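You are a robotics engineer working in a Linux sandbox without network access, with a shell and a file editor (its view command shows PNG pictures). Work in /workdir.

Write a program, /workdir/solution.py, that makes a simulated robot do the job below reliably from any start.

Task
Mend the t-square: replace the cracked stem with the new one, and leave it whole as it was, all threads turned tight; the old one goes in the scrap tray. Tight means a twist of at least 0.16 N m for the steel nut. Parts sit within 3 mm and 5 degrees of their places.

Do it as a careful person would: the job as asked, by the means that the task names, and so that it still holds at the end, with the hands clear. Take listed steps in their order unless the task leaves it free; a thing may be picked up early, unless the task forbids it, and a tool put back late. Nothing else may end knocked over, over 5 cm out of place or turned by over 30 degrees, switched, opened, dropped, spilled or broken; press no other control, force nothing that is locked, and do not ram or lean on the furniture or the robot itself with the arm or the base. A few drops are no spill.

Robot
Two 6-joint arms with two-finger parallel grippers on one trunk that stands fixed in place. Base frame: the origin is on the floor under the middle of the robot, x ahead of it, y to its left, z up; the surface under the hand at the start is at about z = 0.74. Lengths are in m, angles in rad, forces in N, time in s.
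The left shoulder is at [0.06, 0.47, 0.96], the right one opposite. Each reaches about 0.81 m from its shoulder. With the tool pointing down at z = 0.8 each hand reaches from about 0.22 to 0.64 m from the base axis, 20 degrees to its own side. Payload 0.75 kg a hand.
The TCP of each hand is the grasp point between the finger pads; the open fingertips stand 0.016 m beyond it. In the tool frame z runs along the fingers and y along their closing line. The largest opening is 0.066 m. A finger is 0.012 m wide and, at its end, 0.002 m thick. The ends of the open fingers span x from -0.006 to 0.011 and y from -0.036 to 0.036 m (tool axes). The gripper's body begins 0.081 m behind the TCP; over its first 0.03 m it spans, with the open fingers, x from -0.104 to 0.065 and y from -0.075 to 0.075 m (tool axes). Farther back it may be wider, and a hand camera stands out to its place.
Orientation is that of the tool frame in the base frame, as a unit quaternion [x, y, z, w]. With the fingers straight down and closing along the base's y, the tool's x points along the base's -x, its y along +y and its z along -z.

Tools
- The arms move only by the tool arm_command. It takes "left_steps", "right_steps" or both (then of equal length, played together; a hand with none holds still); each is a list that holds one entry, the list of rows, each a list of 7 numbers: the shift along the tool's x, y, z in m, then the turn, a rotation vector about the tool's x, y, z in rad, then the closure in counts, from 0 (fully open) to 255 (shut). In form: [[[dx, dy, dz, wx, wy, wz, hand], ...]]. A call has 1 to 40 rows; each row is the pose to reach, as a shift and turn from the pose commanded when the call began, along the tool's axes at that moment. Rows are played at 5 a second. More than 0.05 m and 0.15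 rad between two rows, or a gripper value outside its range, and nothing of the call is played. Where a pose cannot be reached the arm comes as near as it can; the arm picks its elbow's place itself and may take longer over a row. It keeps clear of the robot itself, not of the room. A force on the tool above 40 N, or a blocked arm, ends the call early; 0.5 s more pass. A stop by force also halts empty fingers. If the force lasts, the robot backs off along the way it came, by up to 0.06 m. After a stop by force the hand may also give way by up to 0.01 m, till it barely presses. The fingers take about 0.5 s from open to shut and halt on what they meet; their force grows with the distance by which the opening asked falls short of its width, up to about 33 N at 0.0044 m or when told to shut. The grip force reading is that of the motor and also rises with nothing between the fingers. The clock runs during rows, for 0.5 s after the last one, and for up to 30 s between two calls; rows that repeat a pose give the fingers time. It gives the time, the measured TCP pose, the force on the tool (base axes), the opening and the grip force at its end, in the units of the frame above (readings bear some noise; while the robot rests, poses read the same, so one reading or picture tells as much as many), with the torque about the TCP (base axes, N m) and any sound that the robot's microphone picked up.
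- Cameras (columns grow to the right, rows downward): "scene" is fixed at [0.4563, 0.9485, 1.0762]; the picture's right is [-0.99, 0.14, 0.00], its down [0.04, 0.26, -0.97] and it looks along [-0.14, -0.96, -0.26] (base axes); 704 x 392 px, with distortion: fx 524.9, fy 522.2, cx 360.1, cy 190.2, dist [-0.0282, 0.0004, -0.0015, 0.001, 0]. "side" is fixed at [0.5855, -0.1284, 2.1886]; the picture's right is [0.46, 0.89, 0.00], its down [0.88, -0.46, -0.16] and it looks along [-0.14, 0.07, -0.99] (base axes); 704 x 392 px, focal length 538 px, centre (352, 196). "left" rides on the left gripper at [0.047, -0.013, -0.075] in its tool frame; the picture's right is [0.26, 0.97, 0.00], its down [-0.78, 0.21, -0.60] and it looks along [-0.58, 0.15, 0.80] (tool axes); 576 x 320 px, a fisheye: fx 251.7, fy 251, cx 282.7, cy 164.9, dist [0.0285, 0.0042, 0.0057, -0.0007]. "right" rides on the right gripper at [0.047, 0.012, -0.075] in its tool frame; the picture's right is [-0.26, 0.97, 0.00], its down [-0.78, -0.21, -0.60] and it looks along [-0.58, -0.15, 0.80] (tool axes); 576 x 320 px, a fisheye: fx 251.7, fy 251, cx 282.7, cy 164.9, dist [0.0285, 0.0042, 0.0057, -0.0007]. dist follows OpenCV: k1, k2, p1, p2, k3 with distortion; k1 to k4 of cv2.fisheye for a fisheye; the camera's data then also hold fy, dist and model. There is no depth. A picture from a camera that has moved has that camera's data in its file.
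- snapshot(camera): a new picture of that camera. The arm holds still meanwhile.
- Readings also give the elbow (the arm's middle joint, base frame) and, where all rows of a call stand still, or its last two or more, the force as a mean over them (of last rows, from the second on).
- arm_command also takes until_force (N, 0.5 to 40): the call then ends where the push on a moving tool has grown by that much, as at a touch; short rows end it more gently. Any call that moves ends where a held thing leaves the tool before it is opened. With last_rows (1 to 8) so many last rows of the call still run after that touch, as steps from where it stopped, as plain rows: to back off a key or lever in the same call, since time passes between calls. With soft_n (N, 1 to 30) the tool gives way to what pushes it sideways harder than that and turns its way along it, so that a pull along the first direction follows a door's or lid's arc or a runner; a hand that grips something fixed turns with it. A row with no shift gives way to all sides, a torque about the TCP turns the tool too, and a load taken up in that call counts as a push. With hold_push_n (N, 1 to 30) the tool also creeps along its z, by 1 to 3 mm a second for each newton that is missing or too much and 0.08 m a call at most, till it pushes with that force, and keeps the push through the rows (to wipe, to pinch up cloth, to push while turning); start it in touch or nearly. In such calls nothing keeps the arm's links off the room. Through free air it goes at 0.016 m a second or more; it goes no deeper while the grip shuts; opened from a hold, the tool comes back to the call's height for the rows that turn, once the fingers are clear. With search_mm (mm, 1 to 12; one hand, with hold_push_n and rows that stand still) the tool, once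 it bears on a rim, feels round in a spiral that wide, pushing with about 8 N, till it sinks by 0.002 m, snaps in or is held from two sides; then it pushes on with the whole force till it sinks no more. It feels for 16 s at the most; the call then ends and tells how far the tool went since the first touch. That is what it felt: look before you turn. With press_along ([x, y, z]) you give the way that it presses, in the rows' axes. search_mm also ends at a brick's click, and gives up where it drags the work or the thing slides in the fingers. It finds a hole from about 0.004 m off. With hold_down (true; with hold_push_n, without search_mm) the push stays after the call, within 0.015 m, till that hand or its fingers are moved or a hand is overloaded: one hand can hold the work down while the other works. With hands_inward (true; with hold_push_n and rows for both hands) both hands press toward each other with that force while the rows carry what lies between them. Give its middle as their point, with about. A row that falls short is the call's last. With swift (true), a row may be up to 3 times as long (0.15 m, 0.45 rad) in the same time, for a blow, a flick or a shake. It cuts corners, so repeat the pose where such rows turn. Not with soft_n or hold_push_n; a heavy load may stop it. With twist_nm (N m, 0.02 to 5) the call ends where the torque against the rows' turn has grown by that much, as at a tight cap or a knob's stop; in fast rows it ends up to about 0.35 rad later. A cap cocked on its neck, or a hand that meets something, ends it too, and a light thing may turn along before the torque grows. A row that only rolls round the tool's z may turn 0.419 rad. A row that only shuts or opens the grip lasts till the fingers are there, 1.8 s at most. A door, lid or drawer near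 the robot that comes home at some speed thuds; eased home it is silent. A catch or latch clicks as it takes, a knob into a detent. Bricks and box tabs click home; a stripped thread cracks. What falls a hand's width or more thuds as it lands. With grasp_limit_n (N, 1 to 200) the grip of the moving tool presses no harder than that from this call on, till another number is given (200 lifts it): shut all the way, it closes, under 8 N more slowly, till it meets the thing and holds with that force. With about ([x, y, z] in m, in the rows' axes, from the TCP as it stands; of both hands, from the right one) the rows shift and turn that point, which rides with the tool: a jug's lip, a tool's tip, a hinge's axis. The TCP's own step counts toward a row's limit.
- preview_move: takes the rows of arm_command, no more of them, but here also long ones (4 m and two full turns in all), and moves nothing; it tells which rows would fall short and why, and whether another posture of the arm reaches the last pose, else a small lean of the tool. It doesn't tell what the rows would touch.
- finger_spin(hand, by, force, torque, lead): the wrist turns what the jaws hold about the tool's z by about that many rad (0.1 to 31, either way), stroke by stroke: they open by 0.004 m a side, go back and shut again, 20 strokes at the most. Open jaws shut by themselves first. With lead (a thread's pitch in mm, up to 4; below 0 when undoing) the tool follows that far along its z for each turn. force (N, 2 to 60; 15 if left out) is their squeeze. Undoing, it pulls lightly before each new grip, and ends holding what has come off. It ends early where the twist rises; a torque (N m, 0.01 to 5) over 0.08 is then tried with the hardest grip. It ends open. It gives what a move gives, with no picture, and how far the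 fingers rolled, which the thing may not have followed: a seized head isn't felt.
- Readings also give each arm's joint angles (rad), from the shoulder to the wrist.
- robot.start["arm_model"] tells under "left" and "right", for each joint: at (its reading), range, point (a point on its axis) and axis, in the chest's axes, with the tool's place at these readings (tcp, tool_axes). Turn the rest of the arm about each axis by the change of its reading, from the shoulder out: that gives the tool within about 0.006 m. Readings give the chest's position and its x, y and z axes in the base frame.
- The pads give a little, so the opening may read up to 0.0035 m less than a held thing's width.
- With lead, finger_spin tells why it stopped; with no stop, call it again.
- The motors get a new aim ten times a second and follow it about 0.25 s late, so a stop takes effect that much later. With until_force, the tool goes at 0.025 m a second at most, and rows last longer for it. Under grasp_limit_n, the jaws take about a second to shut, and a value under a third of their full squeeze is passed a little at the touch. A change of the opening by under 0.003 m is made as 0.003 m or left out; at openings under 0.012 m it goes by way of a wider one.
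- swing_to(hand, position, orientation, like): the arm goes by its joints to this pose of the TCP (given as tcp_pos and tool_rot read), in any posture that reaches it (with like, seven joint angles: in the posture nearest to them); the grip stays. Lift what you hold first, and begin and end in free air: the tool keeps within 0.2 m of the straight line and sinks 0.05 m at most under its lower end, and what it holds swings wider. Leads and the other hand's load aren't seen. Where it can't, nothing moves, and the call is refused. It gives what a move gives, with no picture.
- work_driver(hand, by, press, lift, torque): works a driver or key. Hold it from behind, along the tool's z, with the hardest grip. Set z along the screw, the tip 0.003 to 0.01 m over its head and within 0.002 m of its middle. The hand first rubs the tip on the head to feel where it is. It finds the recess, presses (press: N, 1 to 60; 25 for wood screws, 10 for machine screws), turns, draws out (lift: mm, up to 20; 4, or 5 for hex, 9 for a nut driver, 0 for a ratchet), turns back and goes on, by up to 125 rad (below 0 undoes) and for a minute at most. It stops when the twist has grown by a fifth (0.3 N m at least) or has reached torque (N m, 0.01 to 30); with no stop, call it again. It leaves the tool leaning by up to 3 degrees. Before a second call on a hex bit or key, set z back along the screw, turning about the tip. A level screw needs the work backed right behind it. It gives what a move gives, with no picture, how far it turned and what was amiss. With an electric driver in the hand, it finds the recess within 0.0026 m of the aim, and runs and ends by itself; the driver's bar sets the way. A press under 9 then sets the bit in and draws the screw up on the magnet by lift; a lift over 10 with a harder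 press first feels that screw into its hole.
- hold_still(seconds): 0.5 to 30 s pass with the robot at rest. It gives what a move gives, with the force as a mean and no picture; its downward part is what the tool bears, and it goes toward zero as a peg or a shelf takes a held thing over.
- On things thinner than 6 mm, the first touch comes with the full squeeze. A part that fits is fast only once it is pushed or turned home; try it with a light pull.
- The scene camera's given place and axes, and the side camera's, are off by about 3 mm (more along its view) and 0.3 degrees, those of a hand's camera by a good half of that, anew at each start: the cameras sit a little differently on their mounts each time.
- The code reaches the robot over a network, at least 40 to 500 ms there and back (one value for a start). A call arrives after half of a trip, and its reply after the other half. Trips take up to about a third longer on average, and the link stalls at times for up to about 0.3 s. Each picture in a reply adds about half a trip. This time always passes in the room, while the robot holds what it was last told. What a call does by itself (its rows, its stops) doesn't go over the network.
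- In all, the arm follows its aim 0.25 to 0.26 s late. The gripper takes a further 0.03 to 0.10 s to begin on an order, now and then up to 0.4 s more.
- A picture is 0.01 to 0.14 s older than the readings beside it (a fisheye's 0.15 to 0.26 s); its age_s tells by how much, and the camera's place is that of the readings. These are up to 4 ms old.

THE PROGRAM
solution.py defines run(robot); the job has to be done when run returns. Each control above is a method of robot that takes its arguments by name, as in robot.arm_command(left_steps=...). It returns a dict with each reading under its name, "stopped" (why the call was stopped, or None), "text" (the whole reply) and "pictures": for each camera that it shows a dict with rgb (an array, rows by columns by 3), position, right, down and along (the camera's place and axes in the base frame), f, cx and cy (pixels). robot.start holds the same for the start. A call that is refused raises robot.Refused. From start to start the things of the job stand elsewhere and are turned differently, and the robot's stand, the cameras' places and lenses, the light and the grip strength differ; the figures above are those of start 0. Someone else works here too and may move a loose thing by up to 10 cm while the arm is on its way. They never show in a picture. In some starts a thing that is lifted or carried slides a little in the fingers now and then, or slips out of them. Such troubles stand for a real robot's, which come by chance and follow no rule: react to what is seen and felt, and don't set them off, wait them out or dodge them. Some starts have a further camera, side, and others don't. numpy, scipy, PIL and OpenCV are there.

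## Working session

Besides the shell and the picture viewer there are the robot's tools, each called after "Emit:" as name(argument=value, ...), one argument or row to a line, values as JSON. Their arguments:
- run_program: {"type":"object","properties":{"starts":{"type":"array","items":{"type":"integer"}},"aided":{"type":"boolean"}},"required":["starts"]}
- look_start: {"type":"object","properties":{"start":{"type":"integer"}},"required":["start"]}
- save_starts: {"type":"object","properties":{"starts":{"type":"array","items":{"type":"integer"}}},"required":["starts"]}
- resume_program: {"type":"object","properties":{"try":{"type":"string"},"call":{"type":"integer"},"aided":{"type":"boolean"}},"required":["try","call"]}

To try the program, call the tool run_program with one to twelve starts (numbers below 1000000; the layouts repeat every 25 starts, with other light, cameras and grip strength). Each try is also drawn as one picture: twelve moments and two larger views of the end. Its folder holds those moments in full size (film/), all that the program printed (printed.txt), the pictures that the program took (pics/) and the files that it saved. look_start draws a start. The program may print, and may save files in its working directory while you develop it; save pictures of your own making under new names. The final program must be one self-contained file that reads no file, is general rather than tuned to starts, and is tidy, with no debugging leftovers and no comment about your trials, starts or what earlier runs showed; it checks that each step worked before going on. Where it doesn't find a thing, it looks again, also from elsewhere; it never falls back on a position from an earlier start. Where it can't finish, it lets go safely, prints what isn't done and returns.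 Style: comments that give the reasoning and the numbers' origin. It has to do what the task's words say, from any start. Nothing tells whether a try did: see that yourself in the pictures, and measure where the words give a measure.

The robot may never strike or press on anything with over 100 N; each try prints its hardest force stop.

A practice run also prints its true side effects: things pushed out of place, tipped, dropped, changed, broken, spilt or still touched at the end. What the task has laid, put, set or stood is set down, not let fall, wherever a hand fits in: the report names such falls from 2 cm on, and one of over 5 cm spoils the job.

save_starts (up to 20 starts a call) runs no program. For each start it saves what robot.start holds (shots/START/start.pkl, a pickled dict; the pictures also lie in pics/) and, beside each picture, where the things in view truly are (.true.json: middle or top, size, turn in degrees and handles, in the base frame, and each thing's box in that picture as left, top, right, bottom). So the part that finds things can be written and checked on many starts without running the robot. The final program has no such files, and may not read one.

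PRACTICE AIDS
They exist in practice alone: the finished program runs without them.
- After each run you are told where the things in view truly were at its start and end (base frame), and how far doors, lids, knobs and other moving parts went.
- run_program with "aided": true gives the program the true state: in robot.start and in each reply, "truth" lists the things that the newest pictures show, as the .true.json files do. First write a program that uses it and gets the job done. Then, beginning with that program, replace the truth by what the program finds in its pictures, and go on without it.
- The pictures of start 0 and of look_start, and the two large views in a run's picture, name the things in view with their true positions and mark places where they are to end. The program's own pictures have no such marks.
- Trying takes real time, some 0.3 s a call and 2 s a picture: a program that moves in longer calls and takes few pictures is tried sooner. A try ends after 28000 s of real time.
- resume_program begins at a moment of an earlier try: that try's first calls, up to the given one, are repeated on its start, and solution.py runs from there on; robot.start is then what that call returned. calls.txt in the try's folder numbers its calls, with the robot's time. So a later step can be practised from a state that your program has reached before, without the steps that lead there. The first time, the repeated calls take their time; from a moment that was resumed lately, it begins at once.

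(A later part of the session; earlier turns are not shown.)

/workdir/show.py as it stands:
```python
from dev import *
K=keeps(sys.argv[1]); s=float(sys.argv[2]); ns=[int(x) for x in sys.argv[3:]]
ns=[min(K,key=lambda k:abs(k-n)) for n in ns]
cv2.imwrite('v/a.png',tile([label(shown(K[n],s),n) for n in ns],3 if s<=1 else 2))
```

Emit:
run_program(
  starts=[100,102,103,104,105,107,108,109,110,111,112,116],
)

```text
start 100: the program ran to its end; ended at 806 s after 496 calls; force stops 0; side effects: none; picture: runs/024_start100/film.png
truly, at the start (base frame, m): setting jig middle [0.376, 0.006, 0.754], turned -95.0 degrees; walnut square head middle [0.389, 0.146, 0.772], turned -95.0 degrees; new stem middle [0.463, -0.309, 0.762], turned -171.0 degrees; clamp strip middle [0.389, 0.146, 0.777], turned -95.0 degrees; steel nut middle [0.357, 0.149, 0.787], turned -95.0 degrees; steel nut middle [0.42, 0.143, 0.787], turned -95.0 degrees; cracked stem middle [0.376, 0.012, 0.771], turned -95.0 degrees; scrap tray top [0.464, 0.329, 0.744], turned 10.0 degrees; scrap tray middle [0.464, 0.329, 0.755], turned 10.0 degrees; spare stem board middle [0.463, -0.309, 0.75], turned -171.0 degrees
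truly, at the end (base frame, m): setting jig middle [0.376, 0.006, 0.754], turned -95.0 degrees; walnut square head middle [0.389, 0.146, 0.772], turned -96.0 degrees; new stem middle [0.377, 0.012, 0.771], turned -95.0 degrees; clamp strip middle [0.389, 0.146, 0.777], turned -95.0 degrees; steel nut middle [0.357, 0.149, 0.787], turned -130.0 degrees; steel nut middle [0.421, 0.143, 0.787], turned -178.0 degrees; cracked stem middle [0.467, 0.328, 0.746], turned 9.0 degrees; scrap tray top [0.464, 0.329, 0.744], turned 10.0 degrees; spare stem board middle [0.463, -0.309, 0.75], turned -171.0 degrees; scrap tray middle [0.464, 0.329, 0.755], turned 10.0 degrees
setback: the right arm did not get there (stopped in row 7 (right hand): the held thing left the tool; the commanded pose is now the measured one)
the t-square is mended

start 102: the program ran to its end; ended at 727 s after 454 calls; force stops 0; side effects: none; picture: runs/024_start102/film.png
truly, at the start (base frame, m): setting jig middle [0.559, 0.004, 0.754], turned -46.0 degrees; walnut square head middle [0.461, 0.105, 0.772], turned -46.0 degrees; new stem middle [0.495, -0.304, 0.762], turned 169.0 degrees; clamp strip middle [0.461, 0.105, 0.777], turned -46.0 degrees; steel nut middle [0.438, 0.083, 0.787], turned -46.0 degrees; steel nut middle [0.485, 0.127, 0.787], turned -46.0 degrees; cracked stem middle [0.554, 0.009, 0.771], turned -46.0 degrees; scrap tray top [0.506, 0.337, 0.744], turned -7.0 degrees; scrap tray middle [0.506, 0.337, 0.755], turned -7.0 degrees; spare stem board middle [0.495, -0.304, 0.75], turned 169.0 degrees
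truly, at the end (base frame, m): setting jig middle [0.559, 0.004, 0.754], turned -46.0 degrees; walnut square head middle [0.462, 0.105, 0.772], turned -46.0 degrees; new stem middle [0.554, 0.009, 0.771], turned -46.0 degrees; clamp strip middle [0.461, 0.105, 0.777], turned -46.0 degrees; steel nut middle [0.438, 0.083, 0.787], turned -71.0 degrees; steel nut middle [0.485, 0.127, 0.787], turned -65.0 degrees; cracked stem middle [0.511, 0.336, 0.746], turned -6.0 degrees; scrap tray top [0.506, 0.337, 0.744], turned -7.0 degrees; spare stem board middle [0.495, -0.304, 0.75], turned 169.0 degrees; scrap tray middle [0.506, 0.337, 0.755], turned -7.0 degrees
the t-square is mended

start 103: the program ran to its end; ended at 736 s after 432 calls; force stops 0; side effects: none; picture: runs/024_start103/film.png
truly, at the start (base frame, m): setting jig middle [0.376, 0.011, 0.754], turned -81.0 degrees; walnut square head middle [0.353, 0.149, 0.772], turned -81.0 degrees; new stem middle [0.463, -0.27, 0.762], turned 178.0 degrees; clamp strip middle [0.353, 0.149, 0.777], turned -81.0 degrees; steel nut middle [0.321, 0.144, 0.787], turned -81.0 degrees; steel nut middle [0.384, 0.155, 0.787], turned -81.0 degrees; cracked stem middle [0.375, 0.017, 0.771], turned -81.0 degrees; scrap tray top [0.504, 0.302, 0.744], turned 2.0 degrees; scrap tray middle [0.504, 0.302, 0.755], turned 2.0 degrees; spare stem board middle [0.463, -0.27, 0.75], turned 178.0 degrees
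truly, at the end (base frame, m): setting jig middle [0.376, 0.011, 0.754], turned -81.0 degrees; walnut square head middle [0.352, 0.149, 0.772], turned -81.0 degrees; new stem middle [0.374, 0.017, 0.771], turned -81.0 degrees; clamp strip middle [0.353, 0.149, 0.777], turned -81.0 degrees; steel nut middle [0.321, 0.144, 0.787], turned -103.0 degrees; steel nut middle [0.384, 0.154, 0.787], turned -99.0 degrees; cracked stem middle [0.508, 0.3, 0.746], turned 2.0 degrees; scrap tray top [0.504, 0.302, 0.744], turned 2.0 degrees; spare stem board middle [0.463, -0.27, 0.75], turned 178.0 degrees; scrap tray middle [0.504, 0.302, 0.755], turned 2.0 degrees
the t-square is mended

start 104: the program ran to its end; ended at 868 s after 522 calls; force stops 0; side effects: none; picture: runs/024_start104/film.png
truly, at the start (base frame, m): setting jig middle [0.479, -0.089, 0.754], turned -106.0 degrees; walnut square head middle [0.517, 0.046, 0.772], turned -106.0 degrees; new stem middle [0.483, -0.404, 0.762], turned 177.0 degrees; clamp strip middle [0.517, 0.046, 0.777], turned -106.0 degrees; steel nut middle [0.486, 0.054, 0.787], turned -106.0 degrees; steel nut middle [0.547, 0.037, 0.787], turned -106.0 degrees; cracked stem middle [0.481, -0.083, 0.771], turned -106.0 degrees; scrap tray top [0.491, 0.209, 0.744], turned 2.0 degrees; spare stem board middle [0.483, -0.404, 0.75], turned 177.0 degrees; scrap tray middle [0.491, 0.209, 0.755], turned 2.0 degrees
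truly, at the end (base frame, m): setting jig middle [0.48, -0.09, 0.754], turned -105.0 degrees; walnut square head middle [0.517, 0.045, 0.772], turned -106.0 degrees; new stem middle [0.482, -0.084, 0.771], turned -105.0 degrees; clamp strip middle [0.517, 0.045, 0.777], turned -105.0 degrees; steel nut middle [0.486, 0.054, 0.787], turned -134.0 degrees; steel nut middle [0.547, 0.037, 0.787], turned -127.0 degrees; cracked stem middle [0.497, 0.21, 0.746], turned 3.0 degrees; scrap tray top [0.491, 0.209, 0.744], turned 2.0 degrees; spare stem board middle [0.483, -0.404, 0.75], turned 177.0 degrees; scrap tray middle [0.491, 0.209, 0.755], turned 2.0 degrees
setback: the second nut is not down on its seat
the t-square is mended

start 105: the program ran to its end; ended at 1009 s after 655 calls; force stops 0; side effects: none; picture: runs/024_start105/film.png
truly, at the start (base frame, m): setting jig middle [0.485, 0.037, 0.754], turned -88.0 degrees; walnut square head middle [0.481, 0.177, 0.772], turned -88.0 degrees; new stem middle [0.437, -0.256, 0.762], turned 170.0 degrees; clamp strip middle [0.481, 0.177, 0.777], turned -88.0 degrees; steel nut middle [0.449, 0.176, 0.787], turned -88.0 degrees; steel nut middle [0.513, 0.178, 0.787], turned -88.0 degrees; cracked stem middle [0.485, 0.043, 0.771], turned -88.0 degrees; scrap tray top [0.474, 0.308, 0.744], turned -1.0 degrees; scrap tray middle [0.474, 0.308, 0.755], turned -1.0 degrees; spare stem board middle [0.437, -0.256, 0.75], turned 170.0 degrees
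truly, at the end (base frame, m): setting jig middle [0.485, 0.037, 0.754], turned -89.0 degrees; walnut square head middle [0.482, 0.177, 0.772], turned -89.0 degrees; new stem middle [0.483, 0.043, 0.771], turned -89.0 degrees; clamp strip middle [0.481, 0.177, 0.777], turned -89.0 degrees; steel nut middle [0.45, 0.176, 0.787], turned -120.0 degrees; steel nut middle [0.514, 0.177, 0.787], turned -116.0 degrees; cracked stem middle [0.478, 0.308, 0.746], turned -1.0 degrees; scrap tray top [0.474, 0.308, 0.744], turned -1.0 degrees; spare stem board middle [0.437, -0.256, 0.75], turned 170.0 degrees; scrap tray middle [0.474, 0.308, 0.755], turned -1.0 degrees
setback: the setting jig is not where it was
the t-square is mended

start 107: the program ran to its end; ended at 906 s after 501 calls; force stops 0; side effects: none; picture: runs/024_start107/film.png
truly, at the start (base frame, m): setting jig middle [0.551, 0.087, 0.754], turned -93.0 degrees; walnut square head middle [0.558, 0.227, 0.772], turned -93.0 degrees; new stem middle [0.417, -0.211, 0.762], turned -164.0 degrees; clamp strip middle [0.558, 0.227, 0.777], turned -93.0 degrees; steel nut middle [0.526, 0.229, 0.787], turned -93.0 degrees; steel nut middle [0.59, 0.226, 0.787], turned -93.0 degrees; cracked stem middle [0.552, 0.093, 0.771], turned -93.0 degrees; scrap tray top [0.459, 0.377, 0.744], turned 8.0 degrees; scrap tray middle [0.459, 0.377, 0.755], turned 8.0 degrees; spare stem board middle [0.417, -0.211, 0.75], turned -164.0 degrees
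truly, at the end (base frame, m): setting jig middle [0.549, 0.083, 0.754], turned -92.0 degrees; walnut square head middle [0.554, 0.223, 0.772], turned -93.0 degrees; new stem middle [0.548, 0.09, 0.771], turned -93.0 degrees; clamp strip middle [0.554, 0.224, 0.777], turned -92.0 degrees; steel nut middle [0.522, 0.225, 0.787], turned 83.0 degrees; steel nut middle [0.586, 0.222, 0.787], turned -112.0 degrees; cracked stem middle [0.461, 0.377, 0.746], turned 8.0 degrees; scrap tray top [0.459, 0.377, 0.744], turned 8.0 degrees; spare stem board middle [0.417, -0.211, 0.75], turned -164.0 degrees; scrap tray middle [0.459, 0.377, 0.755], turned 8.0 degrees
the t-square is mended

start 108: the program ran to its end; ended at 907 s after 458 calls; force stops 0; side effects: none; picture: runs/024_start108/film.png
truly, at the start (base frame, m): setting jig middle [0.562, 0.061, 0.754], turned -65.0 degrees; walnut square head middle [0.503, 0.188, 0.772], turned -65.0 degrees; new stem middle [0.429, -0.25, 0.762], turned -175.0 degrees; clamp strip middle [0.503, 0.188, 0.777], turned -65.0 degrees; steel nut middle [0.474, 0.175, 0.787], turned -65.0 degrees; steel nut middle [0.532, 0.201, 0.787], turned -65.0 degrees; cracked stem middle [0.559, 0.066, 0.771], turned -65.0 degrees; scrap tray top [0.463, 0.363, 0.744], turned -4.0 degrees; spare stem board middle [0.429, -0.25, 0.75], turned -175.0 degrees; scrap tray middle [0.463, 0.363, 0.755], turned -4.0 degrees
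truly, at the end (base frame, m): setting jig middle [0.562, 0.061, 0.754], turned -65.0 degrees; walnut square head middle [0.504, 0.188, 0.772], turned -66.0 degrees; new stem middle [0.56, 0.066, 0.771], turned -65.0 degrees; clamp strip middle [0.504, 0.188, 0.777], turned -65.0 degrees; steel nut middle [0.475, 0.175, 0.787], turned -91.0 degrees; steel nut middle [0.533, 0.201, 0.787], turned -88.0 degrees; cracked stem middle [0.466, 0.362, 0.746], turned -4.0 degrees; scrap tray top [0.463, 0.363, 0.744], turned -4.0 degrees; spare stem board middle [0.429, -0.25, 0.75], turned -175.0 degrees; scrap tray middle [0.463, 0.363, 0.755], turned -4.0 degrees
the t-square is mended

start 109: the program ran to its end; ended at 707 s after 470 calls; force stops 0; side effects: none; picture: runs/024_start109/film.png
truly, at the start (base frame, m): setting jig middle [0.495, 0.064, 0.754], turned -104.0 degrees; walnut square head middle [0.528, 0.2, 0.772], turned -104.0 degrees; new stem middle [0.444, -0.26, 0.762], turned 174.0 degrees; clamp strip middle [0.528, 0.2, 0.777], turned -104.0 degrees; steel nut middle [0.497, 0.208, 0.787], turned -104.0 degrees; steel nut middle [0.559, 0.193, 0.787], turned -104.0 degrees; cracked stem middle [0.496, 0.07, 0.771], turned -104.0 degrees; scrap tray top [0.458, 0.37, 0.744], turned 7.0 degrees; spare stem board middle [0.444, -0.26, 0.75], turned 174.0 degrees; scrap tray middle [0.458, 0.37, 0.755], turned 7.0 degrees
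truly, at the end (base frame, m): setting jig middle [0.495, 0.064, 0.754], turned -104.0 degrees; walnut square head middle [0.528, 0.2, 0.772], turned -104.0 degrees; new stem middle [0.496, 0.07, 0.771], turned -104.0 degrees; clamp strip middle [0.528, 0.2, 0.777], turned -104.0 degrees; steel nut middle [0.497, 0.208, 0.787], turned -145.0 degrees; steel nut middle [0.559, 0.193, 0.787], turned -144.0 degrees; cracked stem middle [0.461, 0.37, 0.746], turned 7.0 degrees; scrap tray top [0.458, 0.37, 0.744], turned 7.0 degrees; spare stem board middle [0.444, -0.26, 0.75], turned 174.0 degrees; scrap tray middle [0.458, 0.37, 0.755], turned 7.0 degrees
the t-square is mended

start 110: the program ran to its end; ended at 760 s after 323 calls; force stops 0; side effects: none; picture: runs/024_start110/film.png
truly, at the start (base frame, m): setting jig middle [0.419, -0.046, 0.754], turned -102.0 degrees; walnut square head middle [0.449, 0.091, 0.772], turned -102.0 degrees; new stem middle [0.45, -0.339, 0.762], turned -175.0 degrees; clamp strip middle [0.449, 0.091, 0.777], turned -102.0 degrees; steel nut middle [0.417, 0.097, 0.787], turned -102.0 degrees; steel nut middle [0.48, 0.084, 0.787], turned -102.0 degrees; cracked stem middle [0.42, -0.04, 0.771], turned -102.0 degrees; scrap tray top [0.466, 0.284, 0.744], turned 15.0 degrees; spare stem board middle [0.45, -0.339, 0.75], turned -175.0 degrees; scrap tray middle [0.466, 0.284, 0.755], turned 15.0 degrees
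truly, at the end (base frame, m): setting jig middle [0.419, -0.046, 0.754], turned -102.0 degrees; walnut square head middle [0.449, 0.09, 0.772], turned -102.0 degrees; new stem middle [0.45, -0.339, 0.762], turned -175.0 degrees; clamp strip middle [0.444, 0.067, 0.777], turned 77.0 degrees; steel nut middle [0.382, 0.041, 0.76], turned -119.0 degrees; steel nut middle [0.496, 0.15, 0.746], turned -117.0 degrees; cracked stem middle [0.421, -0.042, 0.771], turned -102.0 degrees; scrap tray top [0.466, 0.284, 0.744], turned 15.0 degrees; spare stem board middle [0.45, -0.339, 0.75], turned -175.0 degrees; scrap tray middle [0.466, 0.284, 0.755], turned 15.0 degrees
setback: the left arm did not get there (stopped in row 5 (left hand): the held thing left the tool; the commanded pose is now the measured one)
setback: the left hand cannot get at the clamp strip
setback: the clamp strip is nowhere to be seen
setback: the left hand cannot get at the clamp strip
setback: the left hand cannot get at the clamp strip
setback: the left hand cannot get at the clamp strip
not done: take off the clamp strip; lay the cracked stem in the scrap tray; fit the new stem; fit the clamp strip; screw the first nut tight; screw the second nut tight

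start 111: the program ran to its end; ended at 1217 s after 831 calls; force stops 0; side effects: none; picture: runs/024_start111/film.png
truly, at the start (base frame, m): setting jig middle [0.537, 0.007, 0.754], turned -83.0 degrees; walnut square head middle [0.521, 0.146, 0.772], turned -83.0 degrees; new stem middle [0.455, -0.302, 0.762], turned -174.0 degrees; clamp strip middle [0.521, 0.146, 0.777], turned -83.0 degrees; steel nut middle [0.489, 0.142, 0.787], turned -83.0 degrees; steel nut middle [0.553, 0.15, 0.787], turned -83.0 degrees; cracked stem middle [0.536, 0.013, 0.771], turned -83.0 degrees; scrap tray top [0.489, 0.32, 0.744], turned -2.0 degrees; scrap tray middle [0.489, 0.32, 0.755], turned -2.0 degrees; spare stem board middle [0.455, -0.302, 0.75], turned -174.0 degrees
truly, at the end (base frame, m): setting jig middle [0.537, 0.006, 0.754], turned -83.0 degrees; walnut square head middle [0.525, 0.172, 0.776], turned -128.0 degrees; new stem middle [0.444, 0.067, 0.763], turned -128.0 degrees; clamp strip middle [0.525, 0.172, 0.781], turned -127.0 degrees; steel nut middle [0.498, 0.191, 0.789], turned -166.0 degrees; steel nut middle [0.548, 0.152, 0.794], turned -177.0 degrees; cracked stem middle [0.488, 0.319, 0.746], turned -2.0 degrees; scrap tray top [0.489, 0.32, 0.744], turned -2.0 degrees; spare stem board middle [0.455, -0.302, 0.75], turned -174.0 degrees; scrap tray middle [0.489, 0.32, 0.755], turned -2.0 degrees
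setback: the second nut is not down on its seat
setback: the second nut is not down on its seat
setback: the second nut is not down on its seat
setback: the setting jig is not where it was
setback: the setting jig is nowhere to be seen
setback: the setting jig is nowhere to be seen
not done: screw the second nut tight

start 112: the program ran to its end; ended at 773 s after 430 calls; force stops 0; side effects: none; picture: runs/024_start112/film.png
truly, at the start (base frame, m): setting jig middle [0.551, 0.051, 0.754], turned -74.0 degrees; walnut square head middle [0.513, 0.186, 0.772], turned -74.0 degrees; new stem middle [0.444, -0.26, 0.762], turned 168.0 degrees; clamp strip middle [0.513, 0.186, 0.777], turned -74.0 degrees; steel nut middle [0.482, 0.177, 0.787], turned -74.0 degrees; steel nut middle [0.543, 0.195, 0.787], turned -74.0 degrees; cracked stem middle [0.549, 0.057, 0.771], turned -74.0 degrees; scrap tray top [0.444, 0.343, 0.744], turned 2.0 degrees; spare stem board middle [0.444, -0.26, 0.75], turned 168.0 degrees; scrap tray middle [0.444, 0.343, 0.755], turned 2.0 degrees
truly, at the end (base frame, m): setting jig middle [0.551, 0.051, 0.754], turned -74.0 degrees; walnut square head middle [0.513, 0.186, 0.772], turned -74.0 degrees; new stem middle [0.444, -0.26, 0.762], turned 168.0 degrees; clamp strip middle [0.513, 0.186, 0.777], turned -74.0 degrees; steel nut middle [0.41, 0.163, 0.751], turned -67.0 degrees; steel nut middle [0.582, 0.131, 0.76], turned -64.0 degrees; cracked stem middle [0.55, 0.057, 0.771], turned -74.0 degrees; scrap tray top [0.444, 0.343, 0.744], turned 2.0 degrees; scrap tray middle [0.444, 0.343, 0.755], turned 2.0 degrees; spare stem board middle [0.444, -0.26, 0.75], turned 168.0 degrees
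setback: the second nut has slipped in the fingers
setback: the left arm did not get there (stopped in row 1 (left hand): the held thing left the tool; the commanded pose is now the measured one)
setback: the second nut is nowhere to be seen
setback: the second nut is not where it was
setback: the second nut is nowhere to be seen
setback: the second nut is nowhere to be seen
not done: take off the second nut; take off the clamp strip; lay the cracked stem in the scrap tray; fit the new stem; fit the clamp strip; screw the first nut tight; screw the second nut tight

start 116: the program ran to its end; ended at 720 s after 459 calls; force stops 0; side effects: none; picture: runs/024_start116/film.png
truly, at the start (base frame, m): setting jig middle [0.422, -0.02, 0.754], turned -90.0 degrees; walnut square head middle [0.422, 0.12, 0.772], turned -90.0 degrees; new stem middle [0.526, -0.317, 0.762], turned -162.0 degrees; clamp strip middle [0.422, 0.12, 0.777], turned -90.0 degrees; steel nut middle [0.39, 0.12, 0.787], turned -90.0 degrees; steel nut middle [0.454, 0.12, 0.787], turned -90.0 degrees; cracked stem middle [0.422, -0.014, 0.771], turned -90.0 degrees; scrap tray top [0.501, 0.265, 0.744], turned 2.0 degrees; spare stem board middle [0.526, -0.317, 0.75], turned -162.0 degrees; scrap tray middle [0.501, 0.265, 0.755], turned 2.0 degrees
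truly, at the end (base frame, m): setting jig middle [0.422, -0.02, 0.754], turned -90.0 degrees; walnut square head middle [0.422, 0.12, 0.772], turned -90.0 degrees; new stem middle [0.422, -0.014, 0.771], turned -91.0 degrees; clamp strip middle [0.423, 0.12, 0.777], turned -91.0 degrees; steel nut middle [0.39, 0.12, 0.787], turned -130.0 degrees; steel nut middle [0.454, 0.12, 0.787], turned -118.0 degrees; cracked stem middle [0.506, 0.263, 0.746], turned 3.0 degrees; scrap tray top [0.501, 0.262, 0.744], turned 3.0 degrees; scrap tray middle [0.501, 0.262, 0.755], turned 3.0 degrees; spare stem board middle [0.526, -0.317, 0.75], turned -162.0 degrees
the t-square is mended
```

```bash
cd /workdir && grep -v -E "\] (spot|look) " runs/024_start111/notes.txt | sed -n '/checkpoint s6/,$p' | cut -c1-250 | grep -v "^\[[0-9]*\] \[\]" | head -130
```

```text
[290] checkpoint s6
[293] see first nut 0.93 0.93 0.07 e0.92 54 [-0.12 -0.09  0.13] [ 0.    0.02 -0.  ]
[295] see first nut 0.86 0.86 0.14 e0.85 50 [-0.7   0.26  0.37] [-0.01  0.02  0.  ]
[297] at first nut t=452.7 tcp [ 1.1  0.1 19.5] tilt [-0.3 -0. ] j6 0.00 w 0.039 F [1.2, -0.1, -2.5] Mz -0.02 g 0.1  
[300] see first nut 0.90 0.90 0.10 e0.89 35 [0.63 0.16 0.69] [ 0.23 -0.17 -0.01]
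[302] see first nut 0.87 0.87 0.13 e0.86 34 [0.22 0.24 0.35] [ 0.07 -0.1   0.01]
[302]    over studs [-4.46 -2.12 10.39] [   0.02   -0.25 -166.26] [6.5, -4.9, -1.6]
[307] see first nut 0.82 0.82 0.18 e0.82 32 [0.09 0.03 0.07] [ 0.13 -0.15 -0.  ]
[307]    over studs [0.59 0.01 5.9 ] [  -0.18    0.03 -166.22] [-3.7, 3.5, 0.1]
[309] see first nut 0.92 0.92 0.08 e0.91 36 [-0.    0.07  0.17] [-0.04 -0.01  0.01]
[309]    over studs [0.37 0.31 1.18] [  -0.38    0.07 -166.27] [-0.9, 0.0, 2.3]
[311] see first nut 0.97 0.97 0.03 e0.96 38 [-0.32 -0.31 -0.14] [-0.35  0.69 -0.01]
[311]    over studs [-0.18  1.02 -1.32] [  -0.09    0.56 -166.07] [-1.6, 2.2, 1.5]
[313] see first nut 0.87 0.87 0.13 e0.86 34 [0.01 0.17 0.24] [ 0.03 -0.19  0.01]
[313]    over studs [-0.44  0.12 -2.75] [  -0.48    0.03 -166.09] [-0.4, 0.2, 1.5]
[314] lowering t=477.8 tcp [  1.1 -30.6  66.3] tilt [0.5 0.5] j6 -0.10 w 0.0221 F [0.9, -0.8, 3.3] Mz 0.03 g 24.9  
[315] see first nut 0.92 0.92 0.08 e0.91 36 [-0.11 -0.1  -0.2 ] [-0.26  0.59 -0.  ]
[315]    over studs [-0.23  0.4  -3.27] [   0.57    0.46 -165.98] [0.9, -0.8, 3.3]
[320] see first nut 0.93 0.93 0.07 e0.92 52 [-0.07  0.46 -1.02] [-0.07 -0.01  0.  ]
[322] grip t=489.3 tcp [-0.3 -0.2 20.7] tilt [0.3 0.2] j6 2.90 w 0.0429 F [-2.1, -0.2, -0.5] Mz 0.0 g 0.1  
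[324] stroke to 4.06 t=494.8 tcp [ -0.  -32.   66.7] tilt [0.4 0.2] j6 -2.90 w 0.0218 F [-0.3, 0.7, -0.4] Mz 0.04 g 23.9  
[327] see first nut 0.75 0.75 0.25 e0.74 43 [-0.17  0.25 -0.28] [-0.02 -0.04  0.  ]
[332] grip t=505.1 tcp [-0.1 -1.  18.6] tilt [ 0.5 -0.2] j6 2.90 w 0.0426 F [-4.5, 3.0, 0.8] Mz -0.04 g 0.1  
[334] stroke to 2.86 t=510.6 tcp [ -0.6 -32.4  64.5] tilt [ 0.5 -0.3] j6 -2.89 w 0.0218 F [-1.4, 1.3, -0.1] Mz 0.01 g 23.9  
[337] see first nut 0.89 0.88 0.11 e0.88 50 [-0.12  0.15  0.31] [-0.03 -0.03  0.  ]
[341] grip t=519.8 tcp [-0.6 -0.7 18.9] tilt [ 0.  -0.7] j6 2.89 w 0.0426 F [4.4, -3.0, -2.1] Mz -0.02 g 0.1  
[343] stroke to 2.24 t=525.6 tcp [  0.4 -31.6  62.7] tilt [ 0.3 -0.3] j6 -2.91 w 0.0218 F [1.6, -1.0, 0.3] Mz 0.03 g 23.8  
[346] see first nut 0.84 0.84 0.16 e0.82 47 [ 0.    0.13 -0.12] [-0.02  0.   -0.  ]
[348] grip t=532.8 tcp [ 0.1  0.4 20.2] tilt [ 0.3 -0.1] j6 2.89 w 0.0426 F [-1.4, 0.7, -1.0] Mz 0.0 g 0.0  
[350] stroke to 1.20 t=538.2 tcp [  0.5 -31.9  63.3] tilt [ 0.4 -0. ] j6 -2.90 w 0.0218 F [-1.5, 2.8, 0.7] Mz 0.04 g 23.9  
[353] see first nut 0.75 0.75 0.25 e0.75 43 [-0.03  0.14 -0.04] [-0.02 -0.   -0.  ]
[357] grip t=547.4 tcp [ 0.1 -0.1 21.4] tilt [0.3 0.1] j6 2.89 w 0.0426 F [-1.5, 1.4, -1.3] Mz 0.0 g 0.0  
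[359] stroke to 0.23 t=555.2 tcp [ -0.1 -32.4  63.5] tilt [0.2 0.2] j6 -2.90 w 0.0218 F [3.3, -2.2, 0.6] Mz 0.02 g 24.6  
[362] see first nut 0.89 0.89 0.11 e0.88 50 [ 0.11 -0.02  0.24] [-0.01  0.03 -0.  ]
[364] grip t=562.4 tcp [-0.4 -0.2 21.7] tilt [-0.1  0.2] j6 2.90 w 0.0426 F [-3.0, 3.0, 0.4] Mz -0.01 g 0.0  
[366] stroke to -0.45 t=571.8 tcp [ -0.  -32.   63.4] tilt [0.  0.3] j6 -2.89 w 0.0218 F [1.6, -2.3, -0.2] Mz 0.06 g 24.2  
[369] see first nut 0.80 0.80 0.20 e0.81 45 [ 0.    0.1  -0.17] [-0.02 -0.01 -0.  ]
[370] grip t=578.0 tcp [ 0.2 -0.2 21.2] tilt [0.1 0.2] j6 2.90 w 0.0426 F [-2.4, 2.1, 1.1] Mz 0.01 g 0.2  
[372] TEXT arm_command stopped in row 3 (left hand): the torque grew by the amount asked; the commanded pose is now the measured one
[372] stroke to -0.05 t=580.6 tcp [  0.6 -31.4  61.5] tilt [0.2 0.4] j6 2.59 w 0.0218 F [1.1, -0.6, 0.5] Mz -0.19 g 24.0 stopped in row 3 (left hand): the torque grew by the amount asked; the commanded pose is now the measured one ['stopped in row 3 
[375] see first nut 0.98 0.98 0.02 e0.97 57 [0.25 0.06 0.21] [-0.03  0.05  0.  ]
[379] grip t=588.0 tcp [ 0.9  2.5 22.4] tilt [0.3 0.2] j6 0.31 w 0.0426 F [1.5, -1.4, -2.3] Mz -0.02 g 0.0  
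[394] tighten [0.0, 0.18, 0.21, 0.13, 0.13, 0.09, -0.02, 0.1, 0.16, 0.26, 0.25, 0.31, 0.25, 0.22, 0.15] [-1.   -1.31] []
[397] see first nut 0.95 0.95 0.05 e0.94 53 [-0.02  0.11  0.4 ] [-0.03 -0.04 -0.  ]
[402] grip t=608.0 tcp [ 0.7  1.6 18.8] tilt [ 0.3 -0.4] j6 0.28 w 0.0432 F [7.0, -5.6, -1.8] Mz 0.02 g 0.0  
[417] tighten [0.0, 0.21, 0.24, 0.19, 0.19, 0.14, 0.14, 0.09, 0.07, 0.19, 0.22, 0.3, 0.25, 0.24, 0.23] [-0.7 -0.7] []
[420] see first nut 0.82 0.82 0.18 e0.82 47 [-0.21  0.1   0.54] [-0.14  0.09 -0.  ]
[420] confirm first nut [-0.21  0.1   1.15]
[420] checkpoint s7
[423] see second nut 0.98 0.98 0.02 e0.97 57 [ 4.12 -0.72 -0.15] [0.08 0.01 0.  ]
[425] see second nut 0.97 0.97 0.03 e0.96 56 [0.34 0.43 0.29] [-0.03  0.    0.  ]
[427] at second nut t=630.9 tcp [-1.7 -0.8 20.3] tilt [-0.3 -0.2] j6 -0.01 w 0.0381 F [-0.6, -0.3, 0.4] Mz 0.03 g 0.1  
[430] see second nut 0.85 0.85 0.15 e0.84 33 [0.72 0.43 0.66] [-0.2   0.28 -0.  ]
[432] see second nut 0.95 0.95 0.05 e0.94 37 [ 0.06 -0.04  0.04] [-0.33  0.47 -0.  ]
[432]    over studs [-4.17  1.75 12.31] [  -0.06    0.17 -166.12] [-8.5, 5.3, -0.4]
[437] see second nut 0.97 0.97 0.03 e0.96 38 [-0.03  0.07  0.11] [-0.15  0.3   0.  ]
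[437]    over studs [-0.1  -1.    2.77] [   0.17   -1.17 -166.18] [-3.2, 1.7, -0.8]
[439] see second nut 0.97 0.97 0.03 e0.97 37 [-0.12 -0.01  0.24] [-0.61  0.59  0.  ]
[439]    over studs [ 0.03 -0.52 -3.53] [   1.05    0.09 -166.05] [4.7, -1.9, 1.5]
[440] see second nut 0.84 0.84 0.16 e0.84 32 [-0.23 -0.03  0.28] [-0.39  0.41  0.  ]
[440]    over studs [ 0.24 -0.08 -3.3 ] [   1.44    0.82 -166.12] [4.7, -1.9, 1.5]
[445] see second nut 0.91 0.91 0.09 e0.91 53 [ 0.02  0.13 -0.86] [-0.02 -0.   -0.  ]
[449] grip t=658.9 tcp [ 0.3  0.5 19.8] tilt [0.4 0. ] j6 2.90 w 0.0426 F [10.1, -6.3, -1.6] Mz 0.04 g 0.0  
[451] stroke to 4.22 t=663.9 tcp [-0.5 31.8 64.9] tilt [ 0.2 -0.2] j6 -2.89 w 0.0218 F [6.8, -5.6, 2.6] Mz 0.02 g 23.8  
[454] see second nut 0.97 0.97 0.03 e0.96 56 [-0.17  0.04  0.16] [ 0.02 -0.05  0.  ]
[455] grip t=670.3 tcp [-0.3  0.4 20.4] tilt [ 0.3 -0. ] j6 2.90 w 0.0426 F [5.4, -2.9, -2.6] Mz 0.05 g 0.1  
[457] stroke to 3.46 t=675.4 tcp [-0.2 32.1 65.7] tilt [0.5 0. ] j6 -2.90 w 0.0218 F [2.0, -0.8, -1.7] Mz 0.0 g 23.7  
[460] see second nut 0.92 0.91 0.07 e0.91 53 [-0.14  0.09  0.01] [-0.02 -0.02  0.  ]
[461] grip t=681.7 tcp [ 0.2  0.7 19.5] tilt [0.7 0.2] j6 2.89 w 0.0426 F [2.7, -0.8, -1.4] Mz 0.03 g 0.1  
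[463] stroke to 2.55 t=686.6 tcp [-0.3 31.9 63.9] tilt [0.7 0.1] j6 -2.90 w 0.0218 F [7.4, -4.9, -0.4] Mz 0.0 g 24.5  
[466] see second nut 0.93 0.93 0.07 e0.92 54 [-0.2   0.08  0.29] [-0.04 -0.04 -0.  ]
[469] grip t=695.8 tcp [-0.5 -0.9 20.8] tilt [-0.  -0.5] j6 2.89 w 0.0426 F [-7.9, 5.5, -0.4] Mz 0.03 g 0.1  
[471] stroke to 1.91 t=701.1 tcp [-0.4 31.8 64.4] tilt [-0.  -0.2] j6 -2.89 w 0.0218 F [-1.5, -0.2, 0.2] Mz 0.01 g 23.5  
[474] see second nut 0.97 0.97 0.03 e0.96 56 [-0.04  0.24 -0.41] [-0.03 -0.   -0.  ]
[478] grip t=710.3 tcp [-0.6  0.  19.1] tilt [-0.4 -0.1] j6 2.89 w 0.0426 F [-8.0, 5.5, 0.8] Mz -0.01 g 0.0  
[480] stroke to 0.58 t=718.0 tcp [ 0.9 32.3 60.5] tilt [0.  0.1] j6 -2.90 w 0.0218 F [-3.4, 2.1, -1.4] Mz 0.01 g 24.2  
[483] see second nut 0.97 0.97 0.03 e0.96 56 [-0.15  0.12 -0.2 ] [-0.01 -0.03  0.  ]
[491] grip t=731.1 tcp [-0.5 -0.1 18.3] tilt [0.2 0.5] j6 2.88 w 0.0426 F [-3.6, 4.1, 1.4] Mz 0.01 g 0.0  
[493] stroke to -0.54 t=740.0 tcp [-1.1 31.  59.2] tilt [0.2 0.3] j6 -2.91 w 0.0218 F [4.7, -3.2, 0.5] Mz 0.01 g 23.7  
[497] see second nut 0.85 0.84 0.14 e0.84 49 [ 0.06  0.22 -0.45] [-0.04  0.01 -0.  ]
[499] grip t=748.3 tcp [-0.6 -0.5 19.7] tilt [ 0.1 -0.1] j6 2.90 w 0.0426 F [-3.4, 1.5, 1.2] Mz -0.03 g 0.0  
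[501] TEXT arm_command stopped in row 3 (left hand): the torque grew by the amount asked; the commanded pose is now the measured one
[501] stroke to -0.05 t=750.9 tcp [-1.2 32.7 60.2] tilt [ 0.2 -0.1] j6 2.59 w 0.0218 F [-2.2, 2.6, -0.1] Mz -0.16 g 24.2 stopped in row 3 (left hand): the torque grew by the amount asked; the commanded pose is now the measured one ['stopped in row 3 
[505] see second nut 1.00 1.00 0.00 e0.99 58 [0.29 0.11 0.77] [-0.01  0.04 -0.  ]
[510] grip t=760.4 tcp [ 0.   1.6 18.5] tilt [-0.2  0.4] j6 0.31 w 0.0426 F [1.0, -0.1, -2.2] Mz 0.02 g 0.1  
[525] tighten [0.0, 0.2, 0.13, 0.15, 0.13, 0.07, 0.1, 0.19, 0.23, 0.22, 0.25, 0.29, 0.23, 0.23, 0.17] [-1.29 -1.  ] []
[529] see second nut 0.97 0.95 0.02 e0.97 55 [ 0.2  -0.11 -0.03] [-0.01  0.04 -0.  ]
[534] grip t=781.8 tcp [ 1.4  2.  21.4] tilt [ 0.3 -0.3] j6 0.28 w 0.0432 F [-2.6, 2.3, 0.3] Mz 0.01 g 0.1  
[549] tighten [0.0, 0.2, 0.26, 0.16, 0.18, 0.13, 0.09, 0.07, 0.05, 0.14, 0.21, 0.26, 0.29, 0.19, 0.19] [ 0.13 -2.39] []
[552] see second nut 1.00 1.00 0.00 e0.99 58 [0.09 0.25 1.84] [-0.22  0.21 -0.  ]
[552] confirm second nut [0.09 0.25 2.58]
[552] SETBACK the second nut is not down on its seat
[558] see second nut 0.95 0.95 0.05 e0.94 55 [ 0.15  0.41 -2.65] [-0.06  0.01 -0.  ]
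[563] grip t=809.2 tcp [-0.1 -0.7 18.1] tilt [-0.7 -0.5] j6 2.91 w 0.0432 F [1.7, -1.2, -2.6] Mz 0.03 g 0.0  
[565] TEXT arm_command stopped in row 2 (left hand): the torque grew by the amount asked; the commanded pose is now the measured one
[565] stroke to -0.00 t=811.5 tcp [ 2.5 34.  61.5] tilt [-0.1  0.3] j6 2.88 w 0.0218 F [6.3, -4.2, 0.3] Mz -0.11 g 24.0 stopped in row 2 (left hand): the torque grew by the amount asked; the commanded pose is now the measured one ['stopped in row 2 (
[568] see second nut 0.87 0.84 0.11 e0.87 48 [0.23 0.19 1.  ] [-0.04  0.04  0.  ]
[573] grip t=820.0 tcp [ 0.9  2.1 21.1] tilt [0.3 0.2] j6 0.30 w 0.0435 F [-0.7, -0.4, -1.3] Mz -0.01 g 0.0  
[587] tighten [0.0, 0.22, 0.17, 0.15, 0.17, 0.13, 0.1, 0.1, 0.01, 0.09, 0.13, 0.26, 0.25, 0.26] [-2.48  0.65] []
[590] see second nut 0.94 0.91 0.05 e0.93 53 [ 0.23 -0.01 -0.28] [0.   0.04 0.  ]
[593] grip t=837.4 tcp [ 0.1  0.3 21.9] tilt [-0.4 -0.6] j6 0.29 w 0.0429 F [-5.6, 3.4, 1.2] Mz -0.02 g 0.1  
[608] tighten [0.0, 0.19, 0.24, 0.2, 0.21, 0.21, 0.18, 0.13, 0.12, 0.14, 0.09, 0.03, 0.13, 0.17, 0.24] [ 0.63 -2.48] []
[611] see second nut 0.90 0.90 0.10 e0.88 52 [-0.07  0.24  1.34] [-0.44  0.13 -0.  ]
[611] confirm second nut [-0.07  0.24  2.06]
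[611] SETBACK the second nut is not down on its seat
[617] see second nut 0.90 0.90 0.10 e0.88 52 [ 0.29  0.35 -2.61] [-0.05  0.02 -0.  ]
[618] grip t=861.4 tcp [ 0.   0.2 20.4] tilt [-0.3 -0.5] j6 2.90 w 0.0426 F [-6.1, 5.0, 0.7] Mz -0.01 g 0.1  
[620] TEXT arm_command stopped in row 3 (left hand): the torque grew by the amount asked; the commanded pose is now the measured one
[620] stroke to -0.02 t=863.8 tcp [ 1.6 33.4 61.4] tilt [ 0.1 -0. ] j6 2.80 w 0.0218 F [-3.4, 2.5, -0.3] Mz -0.14 g 24.2 stopped in row 3 (left hand): the torque grew by the amount asked; the commanded pose is now the measured one ['stopped in row 3 
[623] see second nut 0.86 0.84 0.12 e0.86 47 [0.24 0.19 0.88] [-0.04  0.02  0.  ]
[626] grip t=870.9 tcp [ 0.8  2.6 19.1] tilt [-0.2  0.6] j6 0.31 w 0.0426 F [3.9, -2.0, -1.3] Mz 0.02 g 0.0  
[636] tighten [0.0, 0.04, 0.1, 0.14, 0.2, 0.27, 0.22, 0.25, 0.24, 0.24] [-2.19  1.66] []
[639] see second nut 0.99 0.97 0.00 e0.98 56 [ 0.18 -0.01 -0.2 ] [-0.    0.04  0.  ]
[642] grip t=885.2 tcp [ 0.6  1.5 18.8] tilt [-0.  -0.6] j6 0.29 w 0.0429 F [0.8, -1.1, 1.4] Mz 0.01 g 0.0  
[650] tighten [0.0, 0.03, 0.04, 0.11, 0.14, 0.18, 0.2, 0.22] [ 0.83 -2.69] []
[653] see second nut 0.91 0.91 0.09 e0.91 52 [0.42 0.28 1.06] [-0.34  0.34 -0.  ]
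[653] confirm second nut [0.42 0.28 1.74]
[653] SETBACK the second nut is not down on its seat
[657] see second nut 0.79 0.79 0.21 e0.81 45 [-0.12  0.3  -0.45] [-0.03 -0.04 -0.  ]
[662] grip t=906.0 tcp [ 0.3 -0.5 21.2] tilt [0.2 0.1] j6 2.89 w 0.0429 F [1.9, -0.3, 0.3] Mz 0.0 g 0.0  
[664] TEXT arm_command stopped in row 3 (left hand): the torque grew by the amount asked; the commanded pose is now the measured one
[664] stroke to 1.26 t=908.5 tcp [-1.6 31.6 62.4] tilt [-0.1 -0.1] j6 2.73 w 0.0218 F [-2.3, 1.9, 0.0] Mz -0.14 g 23.6 stopped in row 3 (left hand): the torque grew by the amount asked; the commanded pose is now the measured one ['stopped in row 3 (l
[667] see second nut 0.95 0.95 0.05 e0.94 54 [ 0.27  0.13 -0.09] [-0.04  0.06 -0.  ]
[673] grip t=918.4 tcp [ 1.4  0.9 19.1] tilt [ 0.8 -0.3] j6 0.30 w 0.0426 F [-8.4, 4.4, -0.2] Mz 0.03 g 0.0  
[680] tighten [0.0, 0.02, 0.04, 0.06, 0.1, 0.16, 0.22] [ 0.43 -2.58] []
[686] see second nut 0.77 0.74 0.19 e0.77 42 [0.3  0.19 0.31] [-0.04  0.05 -0.  ]
[690] grip t=936.7 tcp [-0.1  1.  18.6] tilt [-0.6 -0.2] j6 0.31 w 0.0426 F [1.9, -1.9, -1.6] Mz -0.01 g 0.1  
[705] tighten [0.0, -0.03, -0.01, 0.02, 0.0, 0.01, -0.01, 0.03, 0.04, 0.04, 0.04, 0.04, -0.02, 0.06, 0.0] [-1.71  1.08] []
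[708] SETBACK the setting jig is not where it was
[765] SETBACK the setting jig is nowhere to be seen
```

```bash
cd /workdir && python3 show.py 024_start111 1.0 505 529 552 623 653 667 686 708 497; grep -E "\] look" runs/024_start111/notes.txt | awk -F'[][]' '$2>=497 && $2<=708' | cut -c1-130
```

```text
[497] look setting jig 0.80 e0.73 184/249  [ 0.89  1.26 -0.57] [0.03 0.02 1.29] off [-0.72 -0.32  0.46  0.71  0.39 -0.25]
[505] look setting jig 0.89 e0.78 162/197  [-0.11 -1.3   0.33] [0.04 0.52 0.13] off [-0.51 -0.27  0.28  0.27  0.82  0.14]
[529] look setting jig 0.87 e0.73 149/186  [-0.24  0.42  0.01] [-0.04 -0.03 -1.41] off [-0.56 -0.34  0.43  0.33  0.75 -0.07]
[552] look setting jig 0.84 e0.85 235/295  [0.22 0.35 0.17] [ 0.31 -0.03  1.43] off [-0.51 -0.69  1.08  0.13  0.19  1.34]
[556] look setting jig 0.79 e0.74 200/276  [ 0.65  0.05 -0.81] [-0.53 -0.52 -0.58] off [-0.71 -0.37  0.62  0.86  0.39  0.44]
[558] look setting jig 0.75 e0.67 186/267  [-0.47  0.51 -0.42] [-0.01  0.16  0.95] off [-0.69 -0.09  0.14  0.75  0.69  0.65]
[568] look setting jig 0.86 e0.75 139/175  [ 0.26 -0.29 -0.16] [-0.19  0.32  1.58] off [-0.61  0.44 -0.87  0.65  1.54  2.02]
[590] look setting jig 0.87 e0.77 158/182 WIDE [-0.24 -0.56  1.68] [ 0.38 -0.36 -2.74] off [-0.62 -0.25  0.17  0.66  0.67  1.45]
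[611] look setting jig 0.84 e0.83 236/292  [-0.74  0.7  -0.04] [0.18 0.17 1.02] off [-0.65 -0.23  0.13  0.41  0.67  2.29]
[615] look setting jig 0.80 e0.75 190/268  [-0.07 -1.35 -1.04] [-0.5  -0.25 -1.42] off [-0.73 -0.35  0.57  0.9   0.57  0.66]
[617] look setting jig 0.74 e0.65 171/250  [ 0.7   1.28 -0.37] [0.08 0.14 1.13] off [-0.68  0.36 -0.76  0.75  1.23  0.9 ]
[623] look setting jig 0.87 e0.79 139/169  [-0.03 -0.44  1.03] [0.05 0.22 0.16] off [-0.59  0.32 -0.89  0.55  1.51  1.15]
[639] look setting jig 0.85 e0.77 148/184  [-0.49 -0.42  0.02] [ 0.12 -0.11 -0.88] off [-0.59 -0.08 -0.1   0.55  0.96  1.1 ]
[653] look setting jig 0.82 e0.74 227/268  [-0.46  1.48 -0.83] [0.07 0.01 1.11] off [-0.68 -0.31  0.53  0.43  0.53  1.85]
[657] look setting jig 0.83 e0.78 186/245  [ 1.28 -0.3   0.16] [-0.14 -0.45 -1.14] off [-0.71 -0.31  0.48  0.81  0.38  0.6 ]
[667] look setting jig 0.85 e0.76 150/183  [-0.49 -0.65  0.91] [-0.03  0.46  2.09] off [-0.59 -0.15 -0.    0.49  1.04  2.46]
[684] look setting jig 0.68 e0.51 176/295 WIDE [ 1.59  4.03 -6.86] [ 0.95 -0.81  1.97] off [-0.57 -1.17  3.34  0.46 -2.53  2.89]
[686] look setting jig 0.73 e0.70 147/206  [ 2.02  2.19 -0.59] [-1.28 -0.19  1.12] off [-0.87  1.23 -1.29  1.42  0.58  2.47]
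[708] look setting jig 0.20 e0.32 47/285  [0. 0. 0.] [0. 0. 0.] off [-0.87  1.23 -1.29  1.42  0.58  2.47]
```

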